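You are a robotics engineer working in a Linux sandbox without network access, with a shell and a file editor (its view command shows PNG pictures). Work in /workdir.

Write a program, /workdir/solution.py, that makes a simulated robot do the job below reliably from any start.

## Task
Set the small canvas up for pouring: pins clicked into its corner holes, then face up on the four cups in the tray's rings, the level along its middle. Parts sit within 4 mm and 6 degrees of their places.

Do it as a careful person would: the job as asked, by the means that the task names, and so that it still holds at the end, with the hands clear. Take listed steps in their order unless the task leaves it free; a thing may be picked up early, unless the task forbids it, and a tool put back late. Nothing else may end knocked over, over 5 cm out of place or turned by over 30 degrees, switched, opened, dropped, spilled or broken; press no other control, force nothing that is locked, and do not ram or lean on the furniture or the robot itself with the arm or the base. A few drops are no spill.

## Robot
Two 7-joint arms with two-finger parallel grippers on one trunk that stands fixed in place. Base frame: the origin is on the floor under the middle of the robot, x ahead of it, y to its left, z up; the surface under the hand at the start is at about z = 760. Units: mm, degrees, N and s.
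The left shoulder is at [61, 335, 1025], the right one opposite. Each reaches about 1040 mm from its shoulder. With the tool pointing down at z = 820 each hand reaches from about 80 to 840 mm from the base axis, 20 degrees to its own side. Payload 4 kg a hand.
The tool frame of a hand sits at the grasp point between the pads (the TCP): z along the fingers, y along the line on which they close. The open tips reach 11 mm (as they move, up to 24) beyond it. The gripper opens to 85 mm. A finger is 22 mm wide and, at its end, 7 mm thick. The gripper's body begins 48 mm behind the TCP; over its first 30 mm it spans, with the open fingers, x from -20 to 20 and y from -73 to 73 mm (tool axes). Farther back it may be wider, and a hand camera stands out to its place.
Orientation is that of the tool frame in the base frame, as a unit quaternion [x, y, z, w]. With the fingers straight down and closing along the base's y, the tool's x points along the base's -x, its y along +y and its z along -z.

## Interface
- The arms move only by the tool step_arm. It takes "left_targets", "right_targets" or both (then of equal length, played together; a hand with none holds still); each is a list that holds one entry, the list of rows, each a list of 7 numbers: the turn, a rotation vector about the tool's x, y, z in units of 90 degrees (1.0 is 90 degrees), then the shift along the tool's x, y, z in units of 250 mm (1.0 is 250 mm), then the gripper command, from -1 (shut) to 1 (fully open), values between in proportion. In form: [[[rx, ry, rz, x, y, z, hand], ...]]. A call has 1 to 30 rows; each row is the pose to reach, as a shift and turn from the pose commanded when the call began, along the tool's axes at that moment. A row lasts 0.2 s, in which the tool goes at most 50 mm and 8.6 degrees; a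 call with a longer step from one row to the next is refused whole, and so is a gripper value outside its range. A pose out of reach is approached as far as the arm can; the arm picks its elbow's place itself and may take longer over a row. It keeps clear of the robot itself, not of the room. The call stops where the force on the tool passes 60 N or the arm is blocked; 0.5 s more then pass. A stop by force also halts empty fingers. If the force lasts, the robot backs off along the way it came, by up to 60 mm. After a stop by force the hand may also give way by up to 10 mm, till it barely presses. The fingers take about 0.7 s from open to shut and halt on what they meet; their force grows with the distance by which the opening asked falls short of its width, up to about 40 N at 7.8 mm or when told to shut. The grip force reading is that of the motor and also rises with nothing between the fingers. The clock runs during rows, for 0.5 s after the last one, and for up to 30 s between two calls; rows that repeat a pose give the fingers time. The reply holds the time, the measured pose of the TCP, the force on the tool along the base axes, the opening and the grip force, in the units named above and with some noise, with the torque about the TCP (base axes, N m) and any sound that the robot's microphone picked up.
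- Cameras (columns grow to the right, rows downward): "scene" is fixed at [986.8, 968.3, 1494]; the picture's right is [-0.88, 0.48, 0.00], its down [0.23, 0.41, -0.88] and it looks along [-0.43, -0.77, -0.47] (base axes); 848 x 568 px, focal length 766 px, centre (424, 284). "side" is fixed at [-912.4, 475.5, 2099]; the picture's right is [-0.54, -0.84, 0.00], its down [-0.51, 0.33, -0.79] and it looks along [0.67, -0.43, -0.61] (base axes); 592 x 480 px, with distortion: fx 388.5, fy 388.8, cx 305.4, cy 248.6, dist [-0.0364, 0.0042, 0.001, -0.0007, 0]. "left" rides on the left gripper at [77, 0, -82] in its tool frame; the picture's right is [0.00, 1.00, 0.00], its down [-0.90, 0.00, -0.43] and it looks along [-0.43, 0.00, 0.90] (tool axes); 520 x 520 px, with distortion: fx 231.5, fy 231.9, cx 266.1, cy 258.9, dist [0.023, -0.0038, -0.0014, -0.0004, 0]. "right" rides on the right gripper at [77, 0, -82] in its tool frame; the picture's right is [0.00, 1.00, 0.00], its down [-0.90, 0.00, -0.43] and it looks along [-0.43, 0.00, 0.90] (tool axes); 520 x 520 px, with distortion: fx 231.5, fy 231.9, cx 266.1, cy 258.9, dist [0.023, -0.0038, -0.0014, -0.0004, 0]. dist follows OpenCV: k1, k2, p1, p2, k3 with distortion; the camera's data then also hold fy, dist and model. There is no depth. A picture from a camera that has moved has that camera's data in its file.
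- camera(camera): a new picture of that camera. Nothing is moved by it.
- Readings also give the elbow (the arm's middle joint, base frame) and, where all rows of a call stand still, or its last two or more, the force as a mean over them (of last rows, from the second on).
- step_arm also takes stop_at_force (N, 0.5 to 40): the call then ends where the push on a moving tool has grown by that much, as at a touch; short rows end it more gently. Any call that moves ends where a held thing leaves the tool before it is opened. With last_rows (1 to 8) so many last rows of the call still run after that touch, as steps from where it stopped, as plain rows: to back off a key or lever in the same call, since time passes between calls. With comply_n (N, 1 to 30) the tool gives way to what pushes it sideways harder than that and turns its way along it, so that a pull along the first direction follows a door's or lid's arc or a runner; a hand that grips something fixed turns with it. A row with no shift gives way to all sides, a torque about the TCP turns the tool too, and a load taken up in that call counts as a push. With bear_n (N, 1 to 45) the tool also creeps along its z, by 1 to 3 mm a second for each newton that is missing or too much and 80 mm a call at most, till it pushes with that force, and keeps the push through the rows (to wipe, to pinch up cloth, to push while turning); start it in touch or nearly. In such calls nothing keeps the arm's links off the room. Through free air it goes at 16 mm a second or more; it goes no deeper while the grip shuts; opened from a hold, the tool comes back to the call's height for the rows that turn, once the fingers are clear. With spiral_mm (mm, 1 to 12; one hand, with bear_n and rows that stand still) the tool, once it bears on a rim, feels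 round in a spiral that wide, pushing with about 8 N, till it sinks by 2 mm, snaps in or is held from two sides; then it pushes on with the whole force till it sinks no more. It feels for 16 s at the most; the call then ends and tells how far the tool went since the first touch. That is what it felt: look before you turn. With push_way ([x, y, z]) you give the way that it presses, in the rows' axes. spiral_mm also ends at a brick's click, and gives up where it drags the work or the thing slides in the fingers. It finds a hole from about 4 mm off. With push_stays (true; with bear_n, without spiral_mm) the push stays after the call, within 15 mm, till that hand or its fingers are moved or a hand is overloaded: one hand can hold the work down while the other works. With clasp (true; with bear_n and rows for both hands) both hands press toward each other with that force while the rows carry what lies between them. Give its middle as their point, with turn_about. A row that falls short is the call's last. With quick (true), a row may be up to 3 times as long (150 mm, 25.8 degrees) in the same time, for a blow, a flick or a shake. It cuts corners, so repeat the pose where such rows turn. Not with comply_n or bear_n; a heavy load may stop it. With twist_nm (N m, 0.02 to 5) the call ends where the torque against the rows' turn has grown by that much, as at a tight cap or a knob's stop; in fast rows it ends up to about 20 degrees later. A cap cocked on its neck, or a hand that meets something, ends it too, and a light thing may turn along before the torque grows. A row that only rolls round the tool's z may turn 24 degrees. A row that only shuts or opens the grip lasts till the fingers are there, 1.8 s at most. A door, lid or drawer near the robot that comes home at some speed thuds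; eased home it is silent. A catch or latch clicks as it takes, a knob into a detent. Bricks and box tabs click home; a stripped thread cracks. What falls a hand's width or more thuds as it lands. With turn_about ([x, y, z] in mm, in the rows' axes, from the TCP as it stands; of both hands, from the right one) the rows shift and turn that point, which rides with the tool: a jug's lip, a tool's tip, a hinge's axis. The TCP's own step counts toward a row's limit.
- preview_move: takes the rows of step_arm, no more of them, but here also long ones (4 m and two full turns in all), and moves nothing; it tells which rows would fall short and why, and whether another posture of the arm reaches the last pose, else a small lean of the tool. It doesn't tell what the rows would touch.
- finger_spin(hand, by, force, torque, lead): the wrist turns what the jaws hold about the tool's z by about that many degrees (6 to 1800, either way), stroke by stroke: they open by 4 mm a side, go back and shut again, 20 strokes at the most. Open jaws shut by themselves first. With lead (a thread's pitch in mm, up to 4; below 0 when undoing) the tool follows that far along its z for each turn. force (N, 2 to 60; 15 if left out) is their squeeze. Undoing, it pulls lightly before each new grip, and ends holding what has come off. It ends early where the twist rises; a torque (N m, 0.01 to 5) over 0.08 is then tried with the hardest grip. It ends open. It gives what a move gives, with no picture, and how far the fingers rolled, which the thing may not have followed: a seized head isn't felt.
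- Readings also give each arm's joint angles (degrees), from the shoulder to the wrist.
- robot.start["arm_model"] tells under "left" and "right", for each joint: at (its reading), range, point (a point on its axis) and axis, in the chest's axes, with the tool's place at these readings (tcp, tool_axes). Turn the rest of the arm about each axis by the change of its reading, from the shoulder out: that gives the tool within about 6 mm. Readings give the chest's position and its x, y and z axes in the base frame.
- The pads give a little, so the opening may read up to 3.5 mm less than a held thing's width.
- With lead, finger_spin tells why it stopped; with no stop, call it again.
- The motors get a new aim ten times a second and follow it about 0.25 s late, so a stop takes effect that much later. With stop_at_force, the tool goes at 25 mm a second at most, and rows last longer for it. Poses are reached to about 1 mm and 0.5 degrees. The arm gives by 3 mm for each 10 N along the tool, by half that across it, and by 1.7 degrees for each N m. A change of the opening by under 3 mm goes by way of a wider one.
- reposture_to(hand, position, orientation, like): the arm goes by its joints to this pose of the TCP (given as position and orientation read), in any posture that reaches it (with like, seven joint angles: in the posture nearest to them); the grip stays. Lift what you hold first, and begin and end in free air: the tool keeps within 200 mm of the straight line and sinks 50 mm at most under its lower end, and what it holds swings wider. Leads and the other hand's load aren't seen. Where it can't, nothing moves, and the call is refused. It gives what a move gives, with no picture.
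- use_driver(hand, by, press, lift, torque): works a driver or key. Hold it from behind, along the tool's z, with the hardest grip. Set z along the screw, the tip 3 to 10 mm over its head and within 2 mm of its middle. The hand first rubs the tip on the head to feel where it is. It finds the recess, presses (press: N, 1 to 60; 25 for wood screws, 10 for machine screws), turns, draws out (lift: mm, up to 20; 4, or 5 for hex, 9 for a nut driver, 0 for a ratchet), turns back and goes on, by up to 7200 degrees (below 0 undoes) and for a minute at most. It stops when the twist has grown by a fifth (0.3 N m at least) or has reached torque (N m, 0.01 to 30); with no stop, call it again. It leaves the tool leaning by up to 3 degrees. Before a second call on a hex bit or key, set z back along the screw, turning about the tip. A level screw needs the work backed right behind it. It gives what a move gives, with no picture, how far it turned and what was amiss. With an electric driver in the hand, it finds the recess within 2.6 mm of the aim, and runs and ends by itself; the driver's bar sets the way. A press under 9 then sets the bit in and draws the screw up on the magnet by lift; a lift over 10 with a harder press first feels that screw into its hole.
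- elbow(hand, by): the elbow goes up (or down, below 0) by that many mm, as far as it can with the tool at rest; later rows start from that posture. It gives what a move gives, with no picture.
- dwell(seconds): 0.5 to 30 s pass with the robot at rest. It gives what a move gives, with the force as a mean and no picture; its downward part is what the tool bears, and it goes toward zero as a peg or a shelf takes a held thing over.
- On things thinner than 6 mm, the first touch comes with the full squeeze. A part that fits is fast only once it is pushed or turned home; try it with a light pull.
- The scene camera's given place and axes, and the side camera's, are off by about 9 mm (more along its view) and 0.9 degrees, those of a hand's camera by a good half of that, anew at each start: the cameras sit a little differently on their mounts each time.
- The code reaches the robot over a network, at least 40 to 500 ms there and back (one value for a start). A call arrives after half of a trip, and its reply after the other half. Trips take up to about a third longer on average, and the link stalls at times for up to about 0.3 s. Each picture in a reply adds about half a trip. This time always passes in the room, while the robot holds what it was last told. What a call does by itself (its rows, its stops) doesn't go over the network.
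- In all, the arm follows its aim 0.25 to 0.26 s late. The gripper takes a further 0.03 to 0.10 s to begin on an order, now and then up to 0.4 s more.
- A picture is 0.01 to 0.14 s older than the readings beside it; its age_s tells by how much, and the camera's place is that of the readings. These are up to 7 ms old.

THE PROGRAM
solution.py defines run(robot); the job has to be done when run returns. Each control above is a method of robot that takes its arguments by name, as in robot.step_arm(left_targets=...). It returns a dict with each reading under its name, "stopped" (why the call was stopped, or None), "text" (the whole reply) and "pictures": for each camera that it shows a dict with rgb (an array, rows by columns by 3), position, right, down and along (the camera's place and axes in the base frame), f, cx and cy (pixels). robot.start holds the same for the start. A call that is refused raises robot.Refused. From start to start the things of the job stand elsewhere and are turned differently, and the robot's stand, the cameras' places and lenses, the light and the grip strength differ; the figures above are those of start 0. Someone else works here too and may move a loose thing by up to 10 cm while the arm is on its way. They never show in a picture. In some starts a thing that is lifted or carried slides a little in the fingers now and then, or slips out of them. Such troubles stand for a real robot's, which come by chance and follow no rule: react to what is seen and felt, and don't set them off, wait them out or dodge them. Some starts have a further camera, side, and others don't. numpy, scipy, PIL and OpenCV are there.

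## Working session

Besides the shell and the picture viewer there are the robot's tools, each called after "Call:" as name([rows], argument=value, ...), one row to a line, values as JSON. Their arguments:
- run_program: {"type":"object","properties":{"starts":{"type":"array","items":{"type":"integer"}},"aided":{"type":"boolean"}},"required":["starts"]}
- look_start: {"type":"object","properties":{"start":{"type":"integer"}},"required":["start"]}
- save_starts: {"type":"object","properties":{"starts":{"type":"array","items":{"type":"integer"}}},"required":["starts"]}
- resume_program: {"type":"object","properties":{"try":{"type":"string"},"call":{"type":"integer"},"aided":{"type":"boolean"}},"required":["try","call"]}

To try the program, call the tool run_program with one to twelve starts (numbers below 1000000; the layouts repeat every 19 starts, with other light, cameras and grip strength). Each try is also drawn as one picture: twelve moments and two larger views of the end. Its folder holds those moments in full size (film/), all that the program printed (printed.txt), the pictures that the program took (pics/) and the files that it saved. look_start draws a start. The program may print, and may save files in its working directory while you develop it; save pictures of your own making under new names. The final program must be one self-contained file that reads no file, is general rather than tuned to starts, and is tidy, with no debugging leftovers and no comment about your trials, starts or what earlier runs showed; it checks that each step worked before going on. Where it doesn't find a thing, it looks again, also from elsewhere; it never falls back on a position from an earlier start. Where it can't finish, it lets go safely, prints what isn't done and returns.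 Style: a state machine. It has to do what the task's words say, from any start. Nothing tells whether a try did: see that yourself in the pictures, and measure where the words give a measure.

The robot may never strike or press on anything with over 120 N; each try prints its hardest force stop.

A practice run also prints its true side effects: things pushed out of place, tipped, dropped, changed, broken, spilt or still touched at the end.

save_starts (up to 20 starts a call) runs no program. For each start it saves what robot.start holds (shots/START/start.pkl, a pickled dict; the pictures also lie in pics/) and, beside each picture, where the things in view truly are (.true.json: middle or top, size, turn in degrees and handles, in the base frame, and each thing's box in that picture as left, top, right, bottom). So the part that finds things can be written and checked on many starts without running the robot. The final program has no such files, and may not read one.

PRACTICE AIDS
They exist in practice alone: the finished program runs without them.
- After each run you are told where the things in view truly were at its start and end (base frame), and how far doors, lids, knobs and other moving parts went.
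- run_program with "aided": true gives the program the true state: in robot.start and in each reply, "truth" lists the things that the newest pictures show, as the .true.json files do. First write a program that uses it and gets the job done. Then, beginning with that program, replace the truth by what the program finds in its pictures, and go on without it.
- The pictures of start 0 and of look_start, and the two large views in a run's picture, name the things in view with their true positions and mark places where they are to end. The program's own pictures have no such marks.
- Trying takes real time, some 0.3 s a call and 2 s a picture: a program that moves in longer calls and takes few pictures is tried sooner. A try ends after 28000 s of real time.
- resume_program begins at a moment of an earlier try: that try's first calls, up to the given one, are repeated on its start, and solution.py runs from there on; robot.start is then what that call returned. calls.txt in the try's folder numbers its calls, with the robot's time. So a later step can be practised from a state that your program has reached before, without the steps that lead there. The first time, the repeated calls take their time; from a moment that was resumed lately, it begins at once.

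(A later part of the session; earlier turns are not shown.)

```bash
cd /workdir && sed -n 400,800p src/k_job.py
```

```text
    def seat_pin(self):
        scene, arm = self.scene, self.left
        corner = max(set(range(4)) - scene.filled, key=lambda i: np.linalg.norm(scene.hole(i) - arm.kin.shoulder))
        home = self.placing(arm, pin_pose(scene.hole(corner) + PIN_HALF * UP, -UP), 30, least=-4)
        upright = home.R @ arm.hold.R
        arm.travel(home.shifted(34 * UP - 42 * heading(azimuth(home.R[:, 2]))), scene.blocks(), then=[home], rest=2)
        view = arm.look()
        self.look_at_load(arm, [view], held_pin_shape, [0.5, 1.5, 2, 0, 4, 6], 0.6)
        scene.canvas, share = fit(corner_shape(corner), scene.canvas, [view], [1, 1, 0, 0, 0, 0.1], (4, 2))
        require(share > 0.35, "the canvas has moved")
        home = Pose(scene.hole(corner) + PIN_HALF * UP, upright) @ arm.hold.inv()
        arm.move(home.raised(32), Arm.CARRY, rest=0)
        needle = PIN_TIP - PIN_HALF
        arm.move(home.raised(needle + 4), Arm.SLOW)
        arm.settle(home.raised(needle + 2.5), 0.5)
        snaps = self.rig.snaps
        try:
            if arm.lower(home.raised(-4), 7) - 4 > needle - 3.5:
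                arm.step([Pose()] * 3, bear_n=9, spiral_mm=4, push_way=(arm.pose.R.T @ -UP).tolist())
            entered = arm.pose.p[2] - home.p[2] < needle - 3.5
            if entered and self.rig.snaps == snaps:
                arm.lower(home.raised(-20), 14)
        except Setback:
            self.release(arm, 30)       # a needle that is in its hole would lift the canvas along
            raise
        require(entered, "the needle doesn't find its hole")
        scene.filled.add(corner)
        if self.rig.snaps > snaps:
            self.clicked.add(corner)
        self.release(arm, 30)
        return State.CHOOSE

    def press_pin(self):
        """Press a pin ever harder until it clicks; if it never does, it has to be seen to be home already."""
        scene, arm = self.scene, self.left
        corner = min(scene.filled - self.clicked)
        pin = pin_in_hole(self.look_at_canvas(), scene.hole(corner))
        require(pin, "the pin isn't in its hole")
        knob = pin.out([-PIN_HALF, 0, 0])
        press = first(clear_grips(arm, pin_presses(knob + 4 * UP), scene.blocks(), -2), "the pin's knob is out of reach").tool
        arm.opening, snaps = 0.0, self.rig.snaps
        arm.travel(press.raised(15), scene.blocks(), then=[press])
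        arm.settle(press.raised(5), 1.0)
        for force in (18, 26, 34, 40):
            if self.rig.snaps == snaps:
                arm.lower(press.raised(-30), force)
        arm.rise(45)
        if self.rig.snaps == snaps:
            pin = pin_in_hole(self.look_at_canvas(), scene.hole(corner))
            require(pin and pin.p[2] - PIN_HALF - scene.hole(corner)[2] < 1.5, "the pin doesn't click home")
        self.clicked.add(corner)
        return State.CHOOSE

    # ------------------------------------------------------------ cups

    def refit_tray(self, views):
        tray, share = refit(tray_shape, self.scene.tray, views, [3, 3, 0, 0, 0, 1.5], 0.5)
        require(share > 0.3 and tray.gap(self.scene.tray)[0] < 6, "the tray is no longer where it was seen")
        self.scene.tray = tray

    def free_ring(self):
        """The farthest ring that lacks its cup and isn't covered by another."""
        scene = self.scene
        free = [corner for corner in range(4)
                if all(np.linalg.norm((cup.p - scene.ring(corner))[:2]) > 2 * CUP_RIM + 8 for cup in scene.cups)]
        return max(free, key=lambda corner: np.linalg.norm(scene.ring(corner) - self.right.kin.shoulder), default=None)

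    def search_cups(self, views):
        """The cups that aren't in a hand; if some are missing, the tray is looked at closely as well."""
        scene, count = self.scene, 4 - bool(self.holder("cup"))
        cups = find_cups(views, scene.is_work_area, count)
        if len(cups) + len(scene.hidden_rings()) < count:
            cups = find_cups(views + self.look_at_tray(300, 3), scene.is_work_area, count)
        return cups

    def pick_cup(self):
        scene = self.scene
        require(len(scene.cups) == 4, "a cup isn't in sight")
        seen = min(scene.loose_cups(), key=lambda cup: min(np.linalg.norm(cup.p - scene.ring(i)) for i in range(4)))
        arms = self.free_arms()
        cup, share = fit_cup(seen, self.inspect(arms[0], seen.p, 205))
        require(share > 0.55, "the cup is no longer where it was seen")
        scene.cups.remove(seen)
        corner, blocks = self.free_ring(), scene.blocks()
        scene.cups.append(cup)
        if cup not in scene.loose_cups():
            return State.CHOOSE

        def can_finish(arm, hold):
            require(corner is not None, "no ring is free")
            place = Pose(scene.ring(corner) + CUP_HALF * UP)
            return next(clear_grips(arm, placings(hold, place, 64, range(0, 360, 30)), blocks), None)

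        def still_there(view):
            seen, share = fit(shape_of_cup(cup), cup, [view], [1, 1, 1, 0.3, 0.3, 0], (4, 2))
            return share > 0.35 and seen.gap(cup)[0] < 3

        grips = list(cup_grips(cup) if upright(cup) else tipped_cup_grips(cup))
        arm, grip = first(((arm, grip) for arm in arms for grip in clear_grips(arm, grips, blocks, 2)
                           if not upright(cup) or can_finish(arm, grip.hold)), "the cup can't be taken")
        self.park(self.other(arm))
        self.take(arm, grip, "cup", still_there)
        scene.cups.remove(cup)
        arm.rise(25)
        held_from_above = arm.hold.R[2, 2] < -0.82
        return State.PLACE_CUP if held_from_above else State.STAND_CUP

    def stand_cup(self):
        """Stand the held cup on a free place, or else lay it there with its rim away from the robot."""
        scene, arm = self.scene, self.holder("cup")
        blocks, places = scene.blocks(), scene.free_places(arm.pose.p, 70, 40)[:40]
        lying = rot_z(180) @ CUP_ON_SIDE @ rot_z(-azimuth(arm.hold.R[2]))
        ways = ((np.eye(3), range(0, 360, 20)), (lying, (0, 30, -30)))
        tool = first((grip.tool for axes, yaws in ways for place in places for grip in
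                      clear_grips(arm, placings(arm.hold, Pose(place + CUP_HALF * UP, axes), 72, yaws), blocks, 3)),
                     "there is no free place for the cup")
        arm.travel(tool.raised(22), blocks, then=[tool])
        arm.lower(tool.raised(-4), 1.5)
        scene.cups.append(tool @ arm.hold)
        self.release(arm, 72, 60)
        return State.PICK_CUP

    def place_cup(self):
        scene, arm, corner = self.scene, self.holder("cup"), self.free_ring()
        require(len(scene.cups) == 3, "a cup isn't in sight")
        if corner is None:
            return State.STAND_CUP
        home = self.placing(arm, Pose(scene.ring(corner) + CUP_HALF * UP), 64)
        arm.travel(home.raised(30), scene.blocks(), then=[home], rest=2)
        view = arm.look()
        self.refit_tray([view])
        require(self.look_at_load(arm, [view], cup_shape, [2, 2, 3, 3, 3, 0], 0.3), "the cup isn't where the fingers took it")
        cup = arm.pose @ arm.hold
        place = Pose(scene.ring(corner) + CUP_HALF * UP, align(cup.R[:, 2], UP) @ cup.R)
        self.set_down(arm, place, 3, 1.8)
        self.release(arm, 64, 50)
        scene.cups.append(place)
        scene.cups[-1], share = fit_cup(place, self.inspect(arm, place.p, 205))
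        require(share > 0.55, "the cup doesn't stand where it was put")
        require(scene.cup_in(corner), "the cup isn't down in its ring")
        return State.CHOOSE

    # ------------------------------------------------------------ the canvas

    def laying(self, arm, hold, before=()):
        """The tool pose that lays a canvas on the cups that is held by an edge; None if the arm can't come there."""
        blocks = self.scene.blocks(self.scene.canvas)
        for yaw in (0, 180):
            tool = self.scene.canvas_place() @ Pose(R=rot_z(yaw)) @ hold.inv()
            from_own_side = tool.R[:, 2] @ [0.5, -arm.sign, 0] > 0
            room = clearance(blocks, np.array([tool.back(by).out(hand_points(36)) for by in (0, 25, 50)]))
            if from_own_side and room >= 5 and arm.kin.plan([*before, tool, tool.back(50)])[0] > 0:
                return tool
        return None

    def hand_over_plan(self, hold):
        """Where the left hand offers the canvas, how the right one takes it, and which way round that one turns it."""
        scene, left, right = self.scene, self.left, self.right
        blocks = scene.blocks(scene.canvas)
        for (x, y), yaw, height in product(((20, 250), (-30, 220), (60, 220), (0, 150)), (90, -90), (915, 945)):
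            station = Pose([*scene.bench.out([x, y, 0])[:2], height], rot_z(yaw))
            offer = station @ hold.inv()
            if not next(clear_grips(left, [Grip(offer, 50, hold)], blocks, 10), None):
                continue
            for swing, up, way in product((0, 15, -15, 30, -30), (1, -1), (1, -1)):
                grip = edge_grip(station, 90 + yaw, swing, up)
                poses, skin = rolling(grip.tool, way), np.vstack([hand_points(18), grip.hold.out(LOADS["canvas"])])
                if (clearance(blocks, np.array([pose.out(skin) for pose in poses])) > 15 and hands_apart(offer, grip.tool) >= 25
                        and self.laying(right, grip.hold, [grip.tool.back(60), *poses])):
                    return offer, grip, way
        return None

    def lift_canvas(self):
        scene, arm = self.scene, self.left
        self.check_cups(self.inspect(arm, scene.tray.p, 290))
        self.park(self.other(arm))
        self.look_at_canvas()
        canvas = scene.canvas
        grip = first((grip for grip in clear_grips(arm, bar_grips(canvas), scene.blocks()) if self.hand_over_plan(grip.hold)),
                     "the canvas can't be taken")
        self.take(arm, grip, "canvas",
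                  lambda view: fit(canvas_back_shape, canvas, [view], [0.5, 0.5, 0, 0, 0, 0.2], [3])[1] > 0.4)
        scene.canvas = None
        arm.move(arm.pose.raised(12), Arm.SLOW)
        return State.PASS_CANVAS

    def pass_canvas(self):
        """The right hand takes the canvas from the left one and turns it face up."""
        scene, left, right = self.scene, self.left, self.right
        plan = self.hand_over_plan(left.hold)
        require(plan, "the canvas can't be handed over")
        offer, grip, way = plan
        blocks = scene.blocks()
        left.travel(offer, blocks, rest=2)
        right.opening = 56
        right.travel(grip.tool.back(70), blocks, then=rolling(grip.tool, way), rest=2)
        require(self.look_at_load(left, [left.look()], canvas_back_shape, [3, 3, 2, 3, 3, 2], 0.35),
                "the canvas isn't where the fingers took it")
        canvas = left.pose @ left.hold
        self.reach_round_edge(right, canvas @ grip.hold.inv())
        self.shut(right, "canvas", grip, canvas)
        self.release(left, 50, 70)
        left.travel(left.home, blocks + [right.room_taken()])
        right.follow(rolling(right.pose, way), Arm.CARRY)
        return State.CHOOSE

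    def reach_round_edge(self, arm, tool):
        arm.move(tool.back(35), Arm.CARRY)
        require(not arm.move(tool, Arm.SLOW, stop_at_force=4), f"the {arm.side} fingers don't get round the canvas")
        arm.settle(tool, 1.2)

    def lay_canvas(self):
        """One hand lays the canvas on the cups while the other one watches."""
        scene, arm = self.scene, self.holder("canvas")
        watcher, scene.hovering = self.other(arm), []
        home = self.laying(arm, arm.hold)
        require(home, "the tray is out of reach")
        place = home @ arm.hold
        self.park(watcher)
        arm.travel(home.raised(26), scene.blocks(), then=[home], margin=10)
        for _ in range(3):
            before, views = arm.hold, watcher.inspect(place.p, 260, scene.blocks() + [arm.room_taken()])
            require(self.look_at_load(arm, views, canvas_face_shape, [4, 4, 2, 2, 2, 3], 0.5),
                    "the canvas isn't where the fingers took it")
            if max(before.gap(arm.hold)) < 1.5:
                break
            arm.move((place @ arm.hold.inv()).raised(14), Arm.SLOW)
        require(self.set_down(arm, place, 1.5, 1.4) < 6, "something is in the way of the canvas")
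        scene.canvas = arm.pose @ arm.hold
        self.release(arm, 36, 90)
        return State.CHECK

    def check_cups(self, views):
        """Make sure that the cups still stand in their rings."""
        scene = self.scene
        if not scene.hidden_rings():
            self.refit_tray(views)
            for cup in scene.cups:
                seen, share = fit(cup_shape, cup, views, [1, 1, 0.3, 1, 1, 0], (3, 2))
                require(share > 0.35 and seen.gap(cup)[0] < 4, "a cup has left its ring")

    def check(self):
        """Measure how canvas and level sit."""
        scene = self.scene
        views = self.inspect(self.left, scene.canvas_place().p, 260, 3)
        canvas, share = refit(canvas_face_shape, scene.canvas, views, [4, 4, 2, 2, 2, 3])
        require(share > 0.5, "the canvas isn't where it was put")
        scene.canvas = canvas
        if sits(scene.level, scene.level_place(), 30, 30):
            scene.level = self.search_level(views, centre=canvas.p[:2], half=(130, 130))
            require(scene.level, "the level isn't where it was put")
        return State.CHOOSE

    def regrip_canvas(self):
        """Take the canvas again that lies face up, but not in its place."""
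        scene = self.scene
        views = self.inspect(self.left, scene.canvas.p, 270, 3)
        canvas, share = refit(canvas_face_shape, scene.canvas, views, [4, 4, 3, 3, 3, 3])
        require(share > 0.5, "the canvas is no longer where it was seen")
        scene.canvas, flat = canvas, Pose(canvas.p, align(canvas.R[:, 2], -UP) @ canvas.R)
        blocks, lift = scene.blocks(canvas), max(20, scene.canvas_place().p[2] + 15 - canvas.p[2])

        def can_finish(arm, grip):
            lifted = flat.raised(lift) @ grip.hold.inv()
            way = [grip.tool.back(70), grip.tool.back(35), grip.tool, grip.tool.toward(lifted, 0.5), lifted]
            return hand_room(blocks, way, [grip.opening] * 3 + [22] * 2).min() > -2 and self.laying(arm, grip.hold, way)

        options = ((arm, grip) for least in (3, 0) for arm in (self.right, self.left)
                   for grip in clear_grips(arm, edge_grips(canvas), blocks, least) if can_finish(arm, grip))
        arm, grip = first(options, "the canvas's edge is out of reach")
        self.park(self.other(arm))
        arm.opening = grip.opening
        arm.travel(grip.tool.back(70), scene.blocks(), then=[grip.tool], margin=10)
        self.reach_round_edge(arm, grip.tool)
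        arm.set_fingers(0)
        arm.move(flat.raised(lift) @ grip.hold.inv(), Arm.SLOW)
        self.shut(arm, "canvas", grip, arm.pose @ grip.hold)
        cups_are_sure, scene.canvas = scene.canvas_rests_on_cups(), None
        return State.LAY_CANVAS if cups_are_sure else State.SURVEY

    # ------------------------------------------------------------ the level

    def search_level(self, views, **area):
        """The level on the face-up canvas, or else on table, board or tray."""
        canvas, may_lie = self.scene.canvas, self.scene.is_work_area
        finds = [find_level(views, may_lie, self.scene.support, **area)]
        if canvas and not face_down(canvas):
            finds.append(find_level(views, may_lie, lambda _: canvas.p[2] + CANVAS[2], canvas.p[:2], half=(130, 130)))
        level, merit = best_of(finds)
        return level if merit > 0.65 else None

    def level_standings(self, arm, hold):
        """Ways to stand the level on the canvas with the fingers just beyond its edge."""
        scene = self.scene
        grips = []
        for x, y, yaw in product((-1, 1), (-1, 1), (0, 90, 180, 270)):
            held_end = rot_z(yaw)[:, 0] * np.sign(hold.inv().p[0])
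            place = np.array([x, y, 0]) * (CANVAS - 30) * np.abs(np.cross(UP, held_end)) + held_end * (CANVAS - 39)
            grips.append(Grip(scene.level_place() @ Pose(place, rot_z(yaw)) @ hold.inv(), 46, hold))
        return clear_grips(arm, grips, scene.blocks(scene.level), 1)

    def pick_level(self):
        scene = self.scene
        require(scene.level, "the level isn't in sight")
        arms = sorted(self.arms, key=lambda arm: np.linalg.norm(scene.level.p - arm.kin.shoulder) + 100 * arm.sign)
        views = self.inspect(arms[0], scene.level.p, 215)
        level = self.search_level(views, centre=scene.level.p[:2], half=(120, 120))
        require(level, "the level is no longer where it was seen")
        scene.level = level
        blocks = scene.blocks(level)

        def can_finish(arm, hold):
            onward = (clear_grips(arm, placings(hold, scene.level_place(), 40, (0, 180)), blocks) if upright(level)
                      else self.level_standings(arm, hold))
            return next(onward, None)

        grips = list(level_grips(level, (0, 12, -12) if upright(level) else (58, -58)))
        arm, grip = first(((arm, grip) for arm in arms for grip in clear_grips(arm, grips, blocks) if can_finish(arm, grip.hold)),
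                          "the level can't be taken")
        self.park(self.other(arm))
        self.take(arm, grip, "level",
                  lambda view: fit(level_shape, level, [view], [0.5, 0.5, 0, 0, 0, 0.2], [3])[1] > 0.3)
        scene.level = None
        arm.rise(25)
        return State.LAY_LEVEL if upright(level) else State.STAND_LEVEL

    def leave_level(self):
        """After a setback the level is put down, to be taken afresh."""
        self.scene.level = self.put_down(self.holder("level"))
        return State.CHOOSE

    def stand_level(self):
        scene, arm = self.scene, self.holder("level")
        home = first(self.level_standings(arm, arm.hold), "the level can't be stood up").tool
        arm.travel(home.raised(20), scene.blocks(), then=[home, home.back(50)], margin=12, rest=2)
        place = home @ arm.hold
        self.look_at_load(arm, [arm.look()], level_shape, [3, 2, 0.3, 0.3, 0.3, 3], 0.4)
        self.set_down(arm, place, 1, 3.0)
        scene.level = arm.pose @ arm.hold
        self.release(arm, 46, 70)
        return State.PICK_LEVEL

    def lay_level(self):
        scene, arm = self.scene, self.holder("level")
        home = self.placing(arm, scene.level_place(), 40, (0, 180))
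        arm.travel(home.raised(25), scene.blocks(), then=[home], rest=2)
        view, place = arm.look(), home @ arm.hold
        self.look_at_load(arm, [view], level_shape, [3, 0.3, 2, 0.3, 3, 0.3], 0.4)
        self.set_down(arm, place, 1.5, 1.1)
        scene.level = arm.pose @ arm.hold
        self.release(arm, 40, 50)
        return State.CHECK


def run(robot):
    job = Job(robot)
    while job.state is not State.DONE:
        job.advance()
```

```bash
cd /workdir && cat src/h_arm.py src/i_scene.py
```

```text
# ---------------------------------------------------------------- the arms

LOADS = {"pin": grid([-13, 0, 13, PIN_TIP], [-6, 6], [-6, 6]),
         "cup": np.vstack([CUP_RIM * heading(np.arange(0, 360, 30.0)) + z * UP for z in (-CUP_HALF, 0, 15)]),
         "canvas": grid(np.linspace(-1, 1, 11), np.linspace(-1, 1, 9), [-1, 3.9]) * CANVAS,
         "level": grid(np.linspace(-1, 1, 11), [-1, 1], [-1, 1]) * LEVEL}


class Setback(Exception):
    """A step went wrong in a way that a fresh look may mend."""


class Rig:
    """The robot and its newest readings."""

    def __init__(self, robot):
        self.robot, self.reading, self.snaps = robot, robot.start, 0

    def call(self, control, **arguments):
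        try:
            self.reading = getattr(self.robot, control)(**arguments)
        except self.robot.Refused as refusal:
            raise Setback(f"{control} was refused: {refusal}") from None
        self.snaps += "snap" in str(self.reading.get("heard"))
        return self.reading


class Arm:
    FAST, CARRY, SLOW = (45.0, 8.0), (25.0, 7.0), (10.0, 3.0)   # mm and degrees a row

    def __init__(self, rig, side):
        self.rig, self.side = rig, side
        start = rig.robot.start
        chest = Pose(start["chest position"], Rotation.from_matrix(np.array(start["chest axes"]).T).as_matrix())
        self.kin = Kinematics(start["arm_model"][side], chest)
        rgb = start["pictures"][side]["rgb"]
        self.mount, self.cast, self.dazzled = np.zeros(6), colour_cast(rgb), bool(np.mean(rgb) > 146)
        self.opening = OPEN
        self.held, self.hold, self.grasp_width = None, None, 0.0    # the name, pose and width of what it holds
        self.sign = 1 if side == "left" else -1
        self.home = Pose([400, 410 * self.sign, 1060], hand_down(0))

    def read(self, name):
        return self.rig.reading[f"{self.side}_{name}"]

    @property
    def pose(self):
        return Pose(self.read("position"), Rotation.from_quat(self.read("orientation")).as_matrix())

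    @property
    def joints(self):
        return np.array(self.read("joint angles"), float)

    @property
    def width(self):
        return self.read("gripper_width")

    @property
    def force(self):
        return np.array(self.rig.reading.get(f"{self.side}_mean force", self.read("ft_force")), float)

    def holds(self):
        return self.held is not None and self.width > self.opening + 2

    def skin(self):
        load = [self.hold.out(LOADS[self.held])] if self.held else []
        return np.vstack([hand_points(round(max(self.width, self.opening))), *load])

    def room_taken(self):
        """A block round the hand, the wrist and what they hold."""
        frame = Pose(self.pose.p, rot_z(azimuth(self.pose.R[:, 2])))
        own = frame.into(self.pose.out(self.skin()))
        low, high = own.min(0) - 15, own.max(0) + 15
        return Block(frame.out((low + high) / 2), frame.yaw, (high - low)[:2] / 2, frame.p[2] + high[2])

    def step(self, steps, **options):
        """Play steps given in the tool's frame. Tells whether a touch that was asked for ended them."""
        rows = [[*map(float, rotvec(s.R) / 90), *map(float, s.p / 250), self.opening / 42.5 - 1] for s in steps]
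        reply = self.rig.call("step_arm", **{f"{self.side}_targets": [rows]}, **options)
        stopped = reply["stopped"]
        if stopped and "spiral_mm" not in options and "as much as was asked" not in stopped:
            raise Setback(f"the {self.side} arm {stopped}")
        if self.held and not self.holds():
            raise Setback(f"the {self.held} has slipped out of the {self.side} hand")
        if self.held and abs(self.width - self.grasp_width) > 3:
            self.grasp_width = self.width
            raise Setback(f"the {self.held} has shifted in the {self.side} hand")
        return bool(stopped)

    def follow(self, poses, pace=FAST, rest=1, **options):
        """Go along straight lines through the poses; a pose given twice is a short halt."""
        rows, last = [], self.pose
        for pose in poses:
            count = max(1, int(np.ceil(max(np.divide(last.gap(pose), pace)) - 1e-6)))
            rows += [last.toward(pose, (i + 1) / count) for i in range(count)]
            last = pose
        rows += [last] * rest
        origin = self.pose
        for chunk in np.array_split(np.array(rows), np.ceil(len(rows) / 21)):
            if self.step([origin.inv() @ row for row in chunk], **options):
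                return True
            origin = chunk[-1]
        return False

    def move(self, pose, pace=FAST, **options):
        return self.follow([pose], pace, **options)

    def settle(self, pose, tolerance=0.7):
        """Correct the tool's place until it is as near to the pose as asked."""
        for attempt in range(6):
            distance, angle = self.pose.gap(pose)
            if distance <= tolerance + 0.1 * attempt and angle <= 0.6 + 0.1 * attempt:
                return
            self.move(pose, self.SLOW)
        if self.pose.gap(pose)[0] > tolerance + 3:
            raise Setback(f"the {self.side} hand doesn't come to its place")

    def lower(self, pose, force):
        """Feel the way to a pose. Tells by how many mm a touch kept the tool above it."""
        self.move(pose, self.SLOW, stop_at_force=force)
        return self.pose.p[2] - pose.p[2]

    def rise(self, height):
        self.move(self.pose.raised(height), self.CARRY)

    def set_fingers(self, opening):
        self.opening = float(opening)
        self.step([Pose()] * 3)

    def route(self, target, joints, blocks, margin):
        """The lowest way up, across and down that clears the blocks; the wrist turns joint by joint."""
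        start, first = self.pose, self.joints
        count = int(max(start.gap(target)[0] / 44, np.abs(joints - first)[4:].sum() / 7, 1)) + 1
        shares = np.linspace(0, 1, count + 1)
        axes = [start.R] + [self.kin.forward(first + s * (joints - first)).R for s in shares[1:-1]] + [target.R]
        skin = np.array([self.skin() @ R.T for R in axes])
        for height in np.arange(min(start.p[2], target.p[2], 1110), 1120, 15.0):
            a, b = (np.append(p[:2], max(p[2], height)) for p in (start.p, target.p))
            places = a + shares[:, None] * (b - a)
            if clearance(blocks, skin + places[:, None]) >= margin:
                break
        across = [Pose(p, R) for p, R in zip(places, axes)]
        return across[:1] * 2 * int(a[2] > start.p[2]) + across[1:] + [across[-1], target] * int(b[2] > target.p[2])

    def travel(self, target, blocks, then=(), margin=18.0, rest=1):
        """Go to a pose, in a posture from which the poses in `then` can be reached too."""
        postures = self.kin.plan([target, *then])[1]
        if postures is None:
            raise Setback(f"the {self.side} arm can't reach {np.round(target.p)}")
        for attempt in range(3):
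            if attempt or abs(self.joints[0]) > 100 or self.joints[5] < 0 and self.held != "canvas":
                self.untwist(blocks)
            self.follow(self.route(target, postures[0], blocks, margin), self.CARRY if self.held else self.FAST, rest)
            distance, angle = self.pose.gap(target)
            if distance < 8 and angle < 2 and self.kin.leeway(self.joints) > 4:
                return
        raise Setback(f"the {self.side} arm fell short of {np.round(target.p)}")

    def untwist(self, blocks):
        """Go home, joint by joint and in short hops, into the plain elbow-up posture."""
        plain = self.kin.plan([self.home])[1][0]
        self.rise(max(0.0, self.home.p[2] - self.pose.p[2]))
        for joints in np.linspace(self.joints, plain, int(np.abs(plain - self.joints).max() / 35) + 2)[1:]:
            pose = self.kin.forward(joints)
            with suppress(Setback):         # a hop that ends with the wrist straight may be refused
                self.rig.call("reposture_to", hand=self.side, position=pose.p.tolist(),
                              orientation=Rotation.from_matrix(pose.R).as_quat().tolist(), like=joints.tolist())
        if self.pose.gap(self.home)[0] > 30:
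            self.follow(self.route(self.home, plain, blocks, 30), self.CARRY)

    def look(self):
        picture = self.rig.robot.camera(camera=self.side)["pictures"][self.side]
        picture = dict(picture, rgb=developed(picture["rgb"], self.cast))
        return View(picture, self.pose.p, self.mount, self.width, self.dazzled)

    def inspect(self, point, distance, blocks, count=2, leans=(-25, -12, 0, 12, 25), spin=0.0):
        """Pictures of a point from different directions; `spin` rewards a different yaw as well."""
        options = []
        for yaw in range(-180, 180, 20):
            for lean in leans:
                pose = watching(point, distance, yaw, lean)
                ease, postures = self.kin.plan([pose])
                if ease > 0 and clearance(blocks, pose.out(self.skin())) > 20:
                    options.append((pose, postures[0], 0.3 * ease - 0.1 * abs(lean)))
        if len(options) < count:
            raise Setback(f"the {self.side} camera can't be brought over {np.round(point)}")

        def worth(option):
            pose, joints, ease = option
            novelty = min((min(angle_between(pose.R[:, 2], view.tool.R[:, 2]), 28)
                           + spin * min(abs(wrap(pose.yaw - view.tool.yaw)), 80) for view in views), default=0)
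            return novelty + ease - 0.04 * np.abs(joints - self.joints)[4:].sum()

        views = []
        for _ in range(count):
            self.travel(max(options, key=worth)[0], blocks, rest=2)
            views.append(self.look())
        return views


def watching(point, distance, yaw, lean=0.0):
    """The tool pose whose camera has the point at that distance, in the free part of its picture."""
    R = hand_down(yaw, lean)
    return Pose(point - R @ (CAMERA_PLACE + distance * unit([-0.1, 0, 1])), R)


# ---------------------------------------------------------------- what is known of the table

def sits(thing, place, distance=3.0, angle=3.0):
    """Whether a thing that looks the same both ways round is at a place."""
    return (thing is not None and np.linalg.norm(thing.p - place.p) < distance
            and abs(wrap(thing.yaw - place.yaw, 180)) < angle and angle_between(thing.R[:, 2], place.R[:, 2]) < angle + 1)


class Scene:
    """Where the things were last seen. The canvas's z points out of its back."""

    def __init__(self):
        self.tray = self.board = self.cork = self.canvas = self.level = None
        self.pins, self.cups = [], []       # the loose pins, and all cups
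        self.filled = set()                 # corners of the canvas in which a pin stands
        self.hovering = []                  # the room taken by a hand that waits with the canvas

    @property
    def bench(self):
        """The middle of the board's top, with x pointing away from the robot."""
        return self.board @ Pose(BOARD[2] * UP, rot_z(-90))

    def surroundings(self):
        """The zones off the board in which the table's other things stand."""
        card = self.bench @ Pose([3, 439, 0], rot_z(27))
        zones = [(self.bench, 215, 600, -600, 520, 850), (self.bench, 235, 600, -600, 520, 895),
                 (self.bench, 110, 240, -640, -510, 875),
                 (card, 0, 220, 0, 450, 825), (card, 40, 220, 0, 450, 895), (card, 85, 220, 0, 450, 1010)]
        return [Block(frame.out([(x0 + x1) / 2, (y0 + y1) / 2, 0]), frame.yaw, [(x1 - x0) / 2, (y1 - y0) / 2], top)
                for frame, x0, x1, y0, y1, top in zones]

    def hole(self, corner):
        return self.canvas.out(CORNERS[corner] + CANVAS[2] * UP)

    def ring(self, corner):
        return self.tray.out(CORNERS[corner] + (FLOOR_Z - BOARD_Z - TRAY[2]) * UP)

    def cup_in(self, corner):
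        """The cup that stands properly in that ring, if any."""
        place = self.ring(corner) + CUP_HALF * UP
        return next((cup for cup in self.cups
                     if np.linalg.norm(cup.p - place) < 3 and angle_between(cup.R[:, 2], UP) < 3.5), None)

    def loose_cups(self):
        placed = [self.cup_in(corner) for corner in range(4)]
        return [cup for cup in self.cups if cup not in placed]

    def cups_stand(self):
        return all(self.cup_in(corner) for corner in range(4))

    def hidden_rings(self):
        """The rings over which the canvas lies."""
        return [corner for corner in range(4) if self.canvas is not None
                and within(*np.abs(self.canvas.into(self.ring(corner))[:2]), CANVAS, CUP_TOP)]

    def canvas_rests_on_cups(self):
        return self.cups_stand() and sits(self.canvas, self.canvas_place(), 15, 8)

    def canvas_place(self):
        """Where the canvas belongs: face up, its pins on the cups."""
        return Pose([*self.tray.p[:2], SEAT_Z + 2 * PIN_HALF + CANVAS[2]], hand_down(self.tray.yaw))

    def level_place(self):
        """Along the canvas's middle, which ought to be the tray's too; what is between them is split."""
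        middle = (self.canvas.p + self.tray.p)[:2] / 2
        return Pose([*middle, self.canvas.p[2] + CANVAS[2] + LEVEL[2]], rot_z(self.canvas.yaw))

    def blocks(self, *without):
        """Everything that a hand must keep clear of."""
        if self.board is None:
            return [Block([600, 0], 0, [500, 900], 900)]

        def wanted(things):
            return [thing for thing in things if thing is not None and not any(thing is other for other in without)]

        def box(thing, half, **more):
            return Block(thing.p, thing.yaw, np.abs(rot_z(-thing.yaw) @ thing.R)[:2] @ half,
                         thing.p[2] + np.abs(thing.R[2]) @ half, **more)

        blocks = [box(self.board, BOARD), box(self.tray, TRAY, wall=7), Block(self.tray.p, self.tray.yaw, TRAY[:2], FLOOR_Z)]
        blocks += [Block(self.ring(corner), 0, [0, 0], RING_Z + 3.5, RING_RADIUS + 2, 4) for corner in range(4)]
        blocks += [box(cork, CORK) for cork in wanted([self.cork])] + [box(level, LEVEL) for level in wanted([self.level])]
        blocks += [pin_block(pin) for pin in wanted(self.pins)]
        unseen = [Pose(self.ring(corner) + CUP_HALF * UP) for corner in self.hidden_rings() if not self.cup_in(corner)]
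        for cup in wanted(self.cups) + unseen:
            tilt = np.hypot(*cup.R[:2, 2])
            blocks += [Block(cup.out([0, 0, z]), 0, [0, 0], cup.out([0, 0, z + 9])[2] + radius * tilt, radius)
                       for z, radius in ((-17, 30), (0, 27), (17, 24))]
        for canvas in wanted([self.canvas]):
            blocks.append(box(canvas, CANVAS, wall=BAR if face_down(canvas) else None))
            blocks += [Block(self.hole(corner), 0, [0, 0], self.hole(corner)[2] + 2 * PIN_HALF, PIN_RADIUS)
                       for corner in self.filled if face_down(canvas)]
        return blocks + self.hovering + self.surroundings()

    def support(self, point):
        """The height of table, board or tray under a point."""
        if within(*np.abs(self.tray.into(point)[:2]), TRAY):
            return FLOOR_Z
        return BOARD_Z if within(*np.abs(self.board.into(point)[:2]), BOARD) else TABLE_Z

    def room_round(self, places, *without):
        """How far it is from each place to the nearest thing that stands up, seen from above."""
        return np.min([block.across(places) for block in self.blocks(*without) if block.frame.p[2] > FLOOR_Z + 1], 0)

    def free_places(self, near, room, least):
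        """Places on board or tray that have that much room round them, or the least that will do; near ones first."""
        places = self.bench.out(grid(np.arange(-120, 121, 20), np.arange(-340, 341, 20), [0]))
        places[:, 2] = [self.support(place) for place in places]
        free = self.room_round(places)
        if self.canvas is not None:
            free[within(*np.abs(self.canvas.into(places))[:, :2].T, CANVAS)] = -1
        order = np.argsort(0.03 * np.linalg.norm(places - near, axis=1) - np.minimum(free, room))
        return [places[i] for i in order if free[i] >= least]

    def is_work_area(self, places, margin=12):
        """Whether places lie on or near the board, away from the table's other things."""
        own = self.bench.into(places)
        return np.all([own[..., 0] > margin - 272, np.abs(own[..., 1]) < 652 - margin]
                      + [block.across(places) > margin for block in self.surroundings()], 0)

    def may_hold_canvas(self, places):
        return self.is_work_area(places, 40)

    def may_hold_loose_pin(self, places):
        """Red things count as loose pins only in the work area, and not at the canvas's holes."""
        return np.all([self.is_work_area(places)] + [np.linalg.norm((places - self.hole(corner))[..., :2], axis=-1) > 26
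                                                     for corner in self.filled], 0)
```

```bash
cd /workdir && cat src/e_fit.py src/f_things.py
```

```text
# ---------------------------------------------------------------- fitting shapes to pictures

# A shape is a function of the eye's place in the shape's frame. It lists the edges in sight as
# (tone, edge), where an edge holds points, their tangents and points on the tone's bright side.
# With the tone "any", either side may be the bright one.

def circle(centre, radius, count, outward=True):
    ring = heading(np.arange(count) * 360 / count)
    return np.array([centre + radius * ring, np.cross(UP, ring), centre + (radius - 2 * outward + 1) * ring])


def line(a, b, bright, spacing=6.0):
    a, b = np.array(a, float), np.array(b, float)
    count = max(2, int(np.linalg.norm(b - a) / spacing))
    points = a + np.linspace(0.5, count - 0.5, count)[:, None] / count * (b - a)
    return np.array([points, 0 * points + unit(b - a), points + unit(bright)])


def rectangle(half_x, half_y, z, spacing=6.0, outward=True):
    corners = np.array([[1, 1, 1], [-1, 1, 1], [-1, -1, 1], [1, -1, 1]]) * [half_x, half_y, z]
    return np.hstack([line(a, b, np.cross(UP, b - a) * (2 * outward - 1), spacing)
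                      for a, b in zip(corners, np.roll(corners, -1, 0))])


def box_outline(half, eye, spacing=6.0, ends=True):
    """The edges of a box that border its faces in sight; without `ends` its x faces don't count."""
    half, edges = np.array(half, float), []
    for i, j, k in ((0, 1, 2), (1, 2, 0), (2, 0, 1)):
        for sj, sk in ((1, 1), (1, -1), (-1, 1), (-1, -1)):
            facing = [sign * eye[axis] > half[axis] and (ends or axis > 0) for axis, sign in ((j, sj), (k, sk))]
            if facing[0] != facing[1]:
                along, sides = np.eye(3)[i] * half[i], (np.eye(3)[j] * sj, np.eye(3)[k] * sk)
                middle = (sides[0] + sides[1]) * half
                edges.append(line(middle - along, middle + along, -sides[int(facing[0])], spacing))
    return np.hstack(edges) if edges else np.zeros((3, 0, 3))


def trace(view, shape, pose, reach):
    """Look up to `reach` pixels across each edge. Gives the points, normals, pixels found and their weights.

    What is lost in the glare of a dazzled camera is left out.
    """
    found = []
    steps = np.arange(-reach - 1, reach + 1.1, 0.5)
    for tone, (points, tangents, bright) in shape(pose.into(view.eye.p)):
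        pixels, ahead, inner = (view.project(pose.out(p)) for p in (points, points + 0.5 * tangents, bright))
        normals = unit(ahead - pixels)[:, ::-1] * [1, -1]
        normals *= np.where((normals * (pixels - inner)).sum(1, keepdims=True) < 0, -1, 1)
        seen = view.sees(pixels - 2 * normals) & view.sees(pixels + 2 * normals)
        points, pixels, normals = points[seen], pixels[seen], normals[seen]
        values = sample(view.tone(tone), pixels[:, None] + steps[:, None] * normals[:, None])
        fall = values[:, :-2] - values[:, 2:]
        fall = np.abs(fall) if tone == "any" else fall
        inner_fall = fall[:, 1:-1]
        peaks = np.where((inner_fall >= fall[:, :-2]) & (inner_fall >= fall[:, 2:]), np.maximum(inner_fall, 0), 0)
        best = (np.sqrt(peaks) * np.exp(-0.6 * (steps[2:-2] / reach) ** 2)).argmax(1)
        index = np.arange(len(best))
        shift = steps[best + 2] + 0.5 * peak_offset(*(fall[index, best + i] for i in range(3)))
        weights = ramp(peaks[index, best], 3, 12)
        lost = view.dazzled & (weights < 0.6) & (sample(view.tone("white"), pixels) > 230)
        found.append([part[~lost] for part in (points, normals, pixels + shift[:, None] * normals, weights)])
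    return [np.concatenate(part) for part in zip(*found)]


def fit(shape, guess, views, slack, reaches=(8, 4, 2, 2), mount=None):
    """The pose near the guess that lays the shape's edges on those in the pictures, and the share of them that hold.

    `slack` tells how far the guess may be off, in mm and degrees along its own axes.
    A camera's `mount` that is given is corrected too.
    """
    slack = np.concatenate([slack, [] if mount is None else [6, 6, 6, 0.7, 0.7, 0.7]])
    free = np.flatnonzero(slack)

    def posed(x):
        change = np.zeros(len(slack))
        change[free] = x * slack[free]
        if mount is not None:
            mount[:] = change[6:]
        return guess.nudged(change[:6])

    def misses(x):
        pose = posed(x)
        return np.concatenate([((view.project(pose.out(points)) - pixels) * normals).sum(1)
                               for view, (points, normals, pixels, _) in zip(views, traces)])

    x = np.zeros(len(free))
    if mount is not None:
        x[-6:] = mount / slack[-6:]
    for reach in reaches:
        traces = [trace(view, shape, posed(x), reach) for view in views]
        weights = np.concatenate([[]] + [t[3] for t in traces])
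        if len(weights) < 12:
            return guess, 0.0
        x = robust_solve(lambda x: misses(x) * weights, x, reach / 5)
    return posed(x), float(np.mean((np.abs(misses(x)) < 0.9) * weights))


def best_of(fits):
    """Of several (pose, merit) pairs, the one with the most merit."""
    return max(fits, key=lambda pair: pair[1], default=(None, 0.0))


def refit(shape, guess, views, slack, good=0.85):
    """Fit with an ever wider search, until the shape holds well."""
    fits = []
    for reaches in ((2.5, 2), (5, 3, 2), (9, 5, 3, 2), (16, 9, 5, 3, 2)):
        fits.append(fit(shape, guess, views, slack, reaches))
        if fits[-1][1] >= good:
            break
    return best_of(fits)


def robust_solve(residuals, x, scale, rounds=8):
    """Least squares that gives little heed to residuals beyond `scale`; x is expected within about 1 of zero."""
    for _ in range(rounds):
        now = residuals(x)
        slopes = np.array([(residuals(x + 1e-3 * e) - now) / 1e-3 for e in np.eye(len(x))]).T
        change = np.zeros(len(x))
        for _ in range(6):
            heed = slopes.T / (1 + ((now + slopes @ change) / scale) ** 2)
            change = -np.linalg.solve(heed @ slopes + np.eye(len(x)), heed @ now + x)
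        x = x + change
        if np.abs(slopes @ change).max() < 0.05:
            break
    return x


# ---------------------------------------------------------------- the things of the job

# Each thing has its frame at its middle, x along its length and z up as it normally stands.
CORNERS = grid([-85.5, 85.5], [-60, 60], [0])          # of the tray's rings and of the canvas's holes
BOARD, TRAY, CORK = np.array([380, 165, 4.0]), np.array([140, 112.5, 8.0]), np.array([95, 20, 8.0])
CANVAS, LEVEL = np.array([101.5, 76, 9.0]), np.array([75, 9, 15.0])
BAR, BORDER = 32.0, 8.0                                # widths of the canvas's frame and of the cloth on its back
FLOOR_Z, RING_Z, RING_RADIUS = 772.0, 774.3, 32.6      # the tray's floor and its rings
CUP_HALF, CUP_TOP, CUP_RIM, CUP_TAPER = 25.5, 20.5, 29.0, 0.15
SEAT_Z = FLOOR_Z + 47.7                                # the sunken bottoms of the cups in the rings
CUP_ON_SIDE = rot_y(99.5)
FLAT = np.array([10, 10, 0, 0, 0, 5])                  # the slack of a thing that lies flat at a known height


def within(x, y, half, margin=0.0):
    return (x < half[0] + margin) & (y < half[1] + margin)


def same_way(thing, before):
    """The pose of a thing that looks the same both ways round, with its x as near as can be to that of another pose."""
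    turned = before is not None and thing.R[:, 0] @ before.R[:, 0] < 0
    return thing @ Pose(R=rot_z(180)) if turned else thing


def tray_shape(eye):
    """The four rings, which are oval in section."""
    core, tangents, _ = np.hstack([circle(centre + (RING_Z - BOARD_Z - TRAY[2]) * UP, RING_RADIUS, 36)
                                   for centre in CORNERS])
    across = unit(np.cross(tangents, core - eye)) * [1.95, 1.95, 3.2]
    return [("warm", np.hstack([[core + side * across, tangents, core] for side in (1, -1)]))]


def board_shape(eye):
    return [("blue", box_outline(BOARD, eye, 12))]


def cork_shape(eye):
    return [("warm", box_outline(CORK, eye))]


def canvas_back_shape(eye):
    """The canvas with its z out of the back: the wood's border and the holes."""
    holes = [circle(corner + CANVAS[2] * UP, 2.3, 8) for corner in CORNERS]
    return [("wood", rectangle(CANVAS[0] - BORDER, CANVAS[1] - BORDER, CANVAS[2], 5)), ("dark", np.hstack(holes))]


def corner_shape(corner):
    """The part of the canvas's back round one of its holes."""
    return lambda eye: [(tone, edge[:, np.linalg.norm(edge[0] - CORNERS[corner], axis=1) < 50])
                        for tone, edge in canvas_back_shape(eye)]


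def canvas_face_shape(eye):
    return [("white", box_outline(CANVAS, eye))]


def cup_shape(eye):
    rim = circle((1 - CUP_HALF) * UP, CUP_RIM, 48)
    wall_in_sight = ((eye - rim[0]) * (rim[0] - rim[2] + CUP_TAPER * UP)).sum(1) > 0
    return [("white", np.hstack([circle(CUP_HALF * UP, CUP_TOP, 40), rim[:, wall_in_sight]]))]


def tipped_cup_shape(eye):
    """The whole outline of a cup, against a ground that may be darker or lighter."""
    ends = [circle(z * UP, radius, 40) for z, radius in ((CUP_HALF, CUP_TOP), (1 - CUP_HALF, CUP_RIM))]
    facing = ((eye - ends[0][0]) * (ends[0][0] - ends[0][2] + CUP_TAPER * UP)).sum(1)
    edges = [end[:, (facing > 0) != (sign * eye[2] > CUP_HALF)] for end, sign in zip(ends, (1, -1))]
    spread = (CUP_TOP - CUP_TAPER * (eye[2] - CUP_HALF)) / max(np.hypot(*eye[:2]), 1.0)
    for sign in (1, -1) if abs(spread) < 1 else ():
        side = heading(azimuth(eye) + sign * np.degrees(np.arccos(spread)))
        top = CUP_TOP * side + CUP_HALF * UP
        edges.append(line(top, top + 47 * (CUP_TAPER * side - UP), -side, 3.5))
    return [("any", np.hstack(edges))]


def level_shape(eye):
    edge = box_outline(LEVEL - [5, 0.6, 0.6], eye, 3.5, ends=False)
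    return [("yellow", edge[:, (np.abs(edge[0, :, 0]) > 24) | (edge[0, :, 2] < 0)])]


def find_tray(views):
    def rings(x, y):
        off = np.abs(np.hypot(x - CORNERS[-1, 0], y - CORNERS[-1, 1]) - RING_RADIUS)
        return off < 4, (off > 8) & (off < 14)

    chart = Chart(views, RING_Z, half=(300, 400))
    score, guess = chart.match(chart.colour("orange"), rings, 155, range(0, 180, 3))
    return guess.raised(BOARD_Z + TRAY[2] - RING_Z) if score > 0.08 else None


def find_board(views):
    def rim(x, y):
        return within(x, y, BOARD) & ~within(x, y, BOARD, -20), within(x, y, BOARD, 20) & ~within(x, y, BOARD)

    chart = Chart(views, BOARD_Z)
    score, guess = chart.match(chart.colour("blue"), rim, 440, range(70, 111, 2))
    return fit(board_shape, guess.raised(-BOARD[2]), views, FLAT)[0] if score > 0.3 else None


def fit_loose(shape, guess, views):
    """Fit a thing that may lie askew on top of others."""
    rough, _ = fit(shape, guess, views, [12, 12, 15, 12, 12, 6], (14, 9, 5, 3))
    return refit(shape, rough, views, [6, 6, 8, 5, 5, 3])


def shape_of_canvas(canvas):
    return canvas_back_shape if face_down(canvas) else canvas_face_shape


def face_down(canvas):
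    return canvas is not None and canvas.R[2, 2] > 0


def canvas_fits(views, may_lie, before):
    """Ever less likely ways for the canvas to lie: as before; face down, flat or askew; face up, at any height."""
    def rim(x, y):
        return (within(x, y, CANVAS) & ~within(x, y, CANVAS, -BORDER),
                within(x, y, CANVAS, 12) & ~within(x, y, CANVAS, 3))

    def guesses(*heights):
        for height in heights:
            chart = Chart(views, height + CANVAS[2])
            score, top = chart.match(chart.relief("white"), rim, 145, range(0, 180, 4), may_lie)
            if score > 0.6:
                yield top.raised(-CANVAS[2])

    if before is not None:
        pose, share = fit(shape_of_canvas(before), before, views, [3, 3, 1, 1, 1, 2], (3, 2))
        yield pose, share - 0.1
    flat, on_pins = BOARD_Z + CANVAS[2], 2 * PIN_HALF + CANVAS[2]
    for guess in guesses(flat):
        yield fit(canvas_back_shape, guess, views, [8, 8, 0.3, 0.3, 0.3, 4])
    for guess in guesses(flat + 12, flat + 40):
        yield fit_loose(canvas_back_shape, guess, views)
    for guess in guesses(SEAT_Z + on_pins, BOARD_Z + 8 + on_pins, BOARD_Z + 30 + on_pins):
        pose, share = fit_loose(canvas_face_shape, Pose(guess.p, hand_down(guess.yaw)), views)
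        yield pose, share * (pose.p[2] > flat + 12)


def find_canvas(views, may_lie, before):
    fits = []
    for pose, share in canvas_fits(views, may_lie, before):
        if may_lie(pose.p) and pose.p[2] > TABLE_Z + 5:
            fits.append((pose, share))
            if share > 0.62:
                break
    pose, share = best_of(fits)
    return same_way(pose, before) if share > 0.52 else None


def find_cork(views, may_lie, canvas):
    def bar(x, y):
        return within(x, y, CORK), within(x, y, CORK, 15) & ~within(x, y, CORK, 4)

    chart = Chart(views, BOARD_Z + 2 * CORK[2])
    wood = chart.colour("wood")
    if canvas is not None:
        wood[within(*np.abs(canvas.into(chart.places))[..., :2].transpose(2, 0, 1), CANVAS)] = 0
    score, guess = chart.match(wood, bar, 120, range(0, 180, 4), may_lie)
    return fit(cork_shape, guess.raised(-CORK[2]), views, FLAT)[0] if score > 0.5 else None


def upright(thing):
    return thing.R[2, 2] > 0.7


def shape_of_cup(cup):
    return cup_shape if upright(cup) else tipped_cup_shape


def fit_cup(guess, views):
    return refit(shape_of_cup(guess), guess, views, [4, 4, 3, 8, 8, 0])


def round_things(views, z, radius, blur, bright):
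    """A chart, and how surely a round thing is at each place of it; without `bright`, it may also be darker than its ground."""
    chart, power = Chart(views, z), 1 if bright else 2
    slopes = [np.tensordot([-1, -1j], np.gradient(layer), 1) for layer in chart.layers(lambda view: view.tone("white"))]
    slopes = [(slope / (np.abs(slope) + 8)) ** power for slope in slopes]
    stencil = chart.stencil(radius + 2.5 * blur)
    ring = np.exp(-((np.linalg.norm(stencil, axis=-1) - radius) / blur) ** 2)
    kernel = (unit(stencil) @ [1, 1j, 0]) ** power * ring / ring.sum()
    return chart, sum(cv2.filter2D(chart.mean([part(slope) for slope in slopes]), -1, part(kernel).astype(np.float32))
                      for part in (np.real, np.imag))


def find_cups(views, may_lie, count):
    """Up to so many cups: those that stand upside down, and if they are too few, those that lie on their sides."""
    def is_new(places):
        return np.all([may_lie(places)] + [np.linalg.norm((places - cup.p)[..., :2], axis=-1) > 40 for cup in cups], 0)

    def keep(fits, least):
        for cup, share in sorted(fits, key=lambda pair: -pair[1]):
            if share > least and is_new(cup.p) and len(cups) < count:
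                cups.append(cup)

    def fit_tipped(place):
        near = [view for view in views if view.sees(view.project(place[None]))[0]]
        starts = (Pose(place, rot_z(yaw) @ CUP_ON_SIDE) for yaw in range(0, 360, 45))
        rough = best_of(fit(tipped_cup_shape, start, near, [12, 12, 12, 20, 20, 0], (12, 7, 4, 2)) for start in starts)
        return fit_cup(rough[0], near) if len(near) > 1 else (rough[0], 0.0)

    cups = []
    chart, score = round_things(views, BOARD_Z + 2 * CUP_HALF - 2, CUP_TOP, 3, True)
    keep((fit_cup(Pose(place).raised(-CUP_HALF), views) for place in chart.peaks(score * is_new(chart.places), 0.27)[:9]), 0.5)
    if len(cups) < count:
        chart, score = round_things(views, BOARD_Z + CUP_HALF, 27, 4, False)
        keep(map(fit_tipped, chart.peaks(score * is_new(chart.places), 0.04)[:14]), 0.52)
    return cups


def find_level(views, may_lie, support, centre=(620, 0), **area):
    """The level, upright or on its side, and its merit. `support` gives the height of the surface under a place."""
    def bar(x, y):
        return within(x, y, [70, 11]), within(x, y, [90, 36]) & ~within(x, y, [76, 24])

    chart = Chart(views, support(np.array([*centre, 0])) + LEVEL[2], centre, **area)
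    score, guess = chart.match(chart.colour("yellow"), bar, 100, range(0, 180, 4), may_lie)
    vial, fits = grid(range(-16, 17, 4), [0], [9]), []
    for half, roll in ((LEVEL[2], 0), (LEVEL[1], 90), (LEVEL[1], -90)) if score > 0.22 else ():
        start = guess.nudged([0, 0, support(guess.p) + half - guess.p[2], roll, 0, 0])
        slack = [8, 6, 0.7, 0.3, 1.5, 2] if roll == 0 else [8, 0.7, 6, 0.3, 2, 1.5]
        pose, share = fit(level_shape, start, views, slack, (12, 6, 3, 2))
        if share < 0.5:
            askew, askew_share = fit_loose(level_shape, start, views)
            pose, share = best_of([(pose, share), (askew, askew_share - 0.15)])
        greens = [sample(view.colour("green"), view.project(pose.out(vial))).mean() for view in views]
        fits.append((pose, share + np.mean(sorted(greens)[-2:])))
    return best_of(fits)
```

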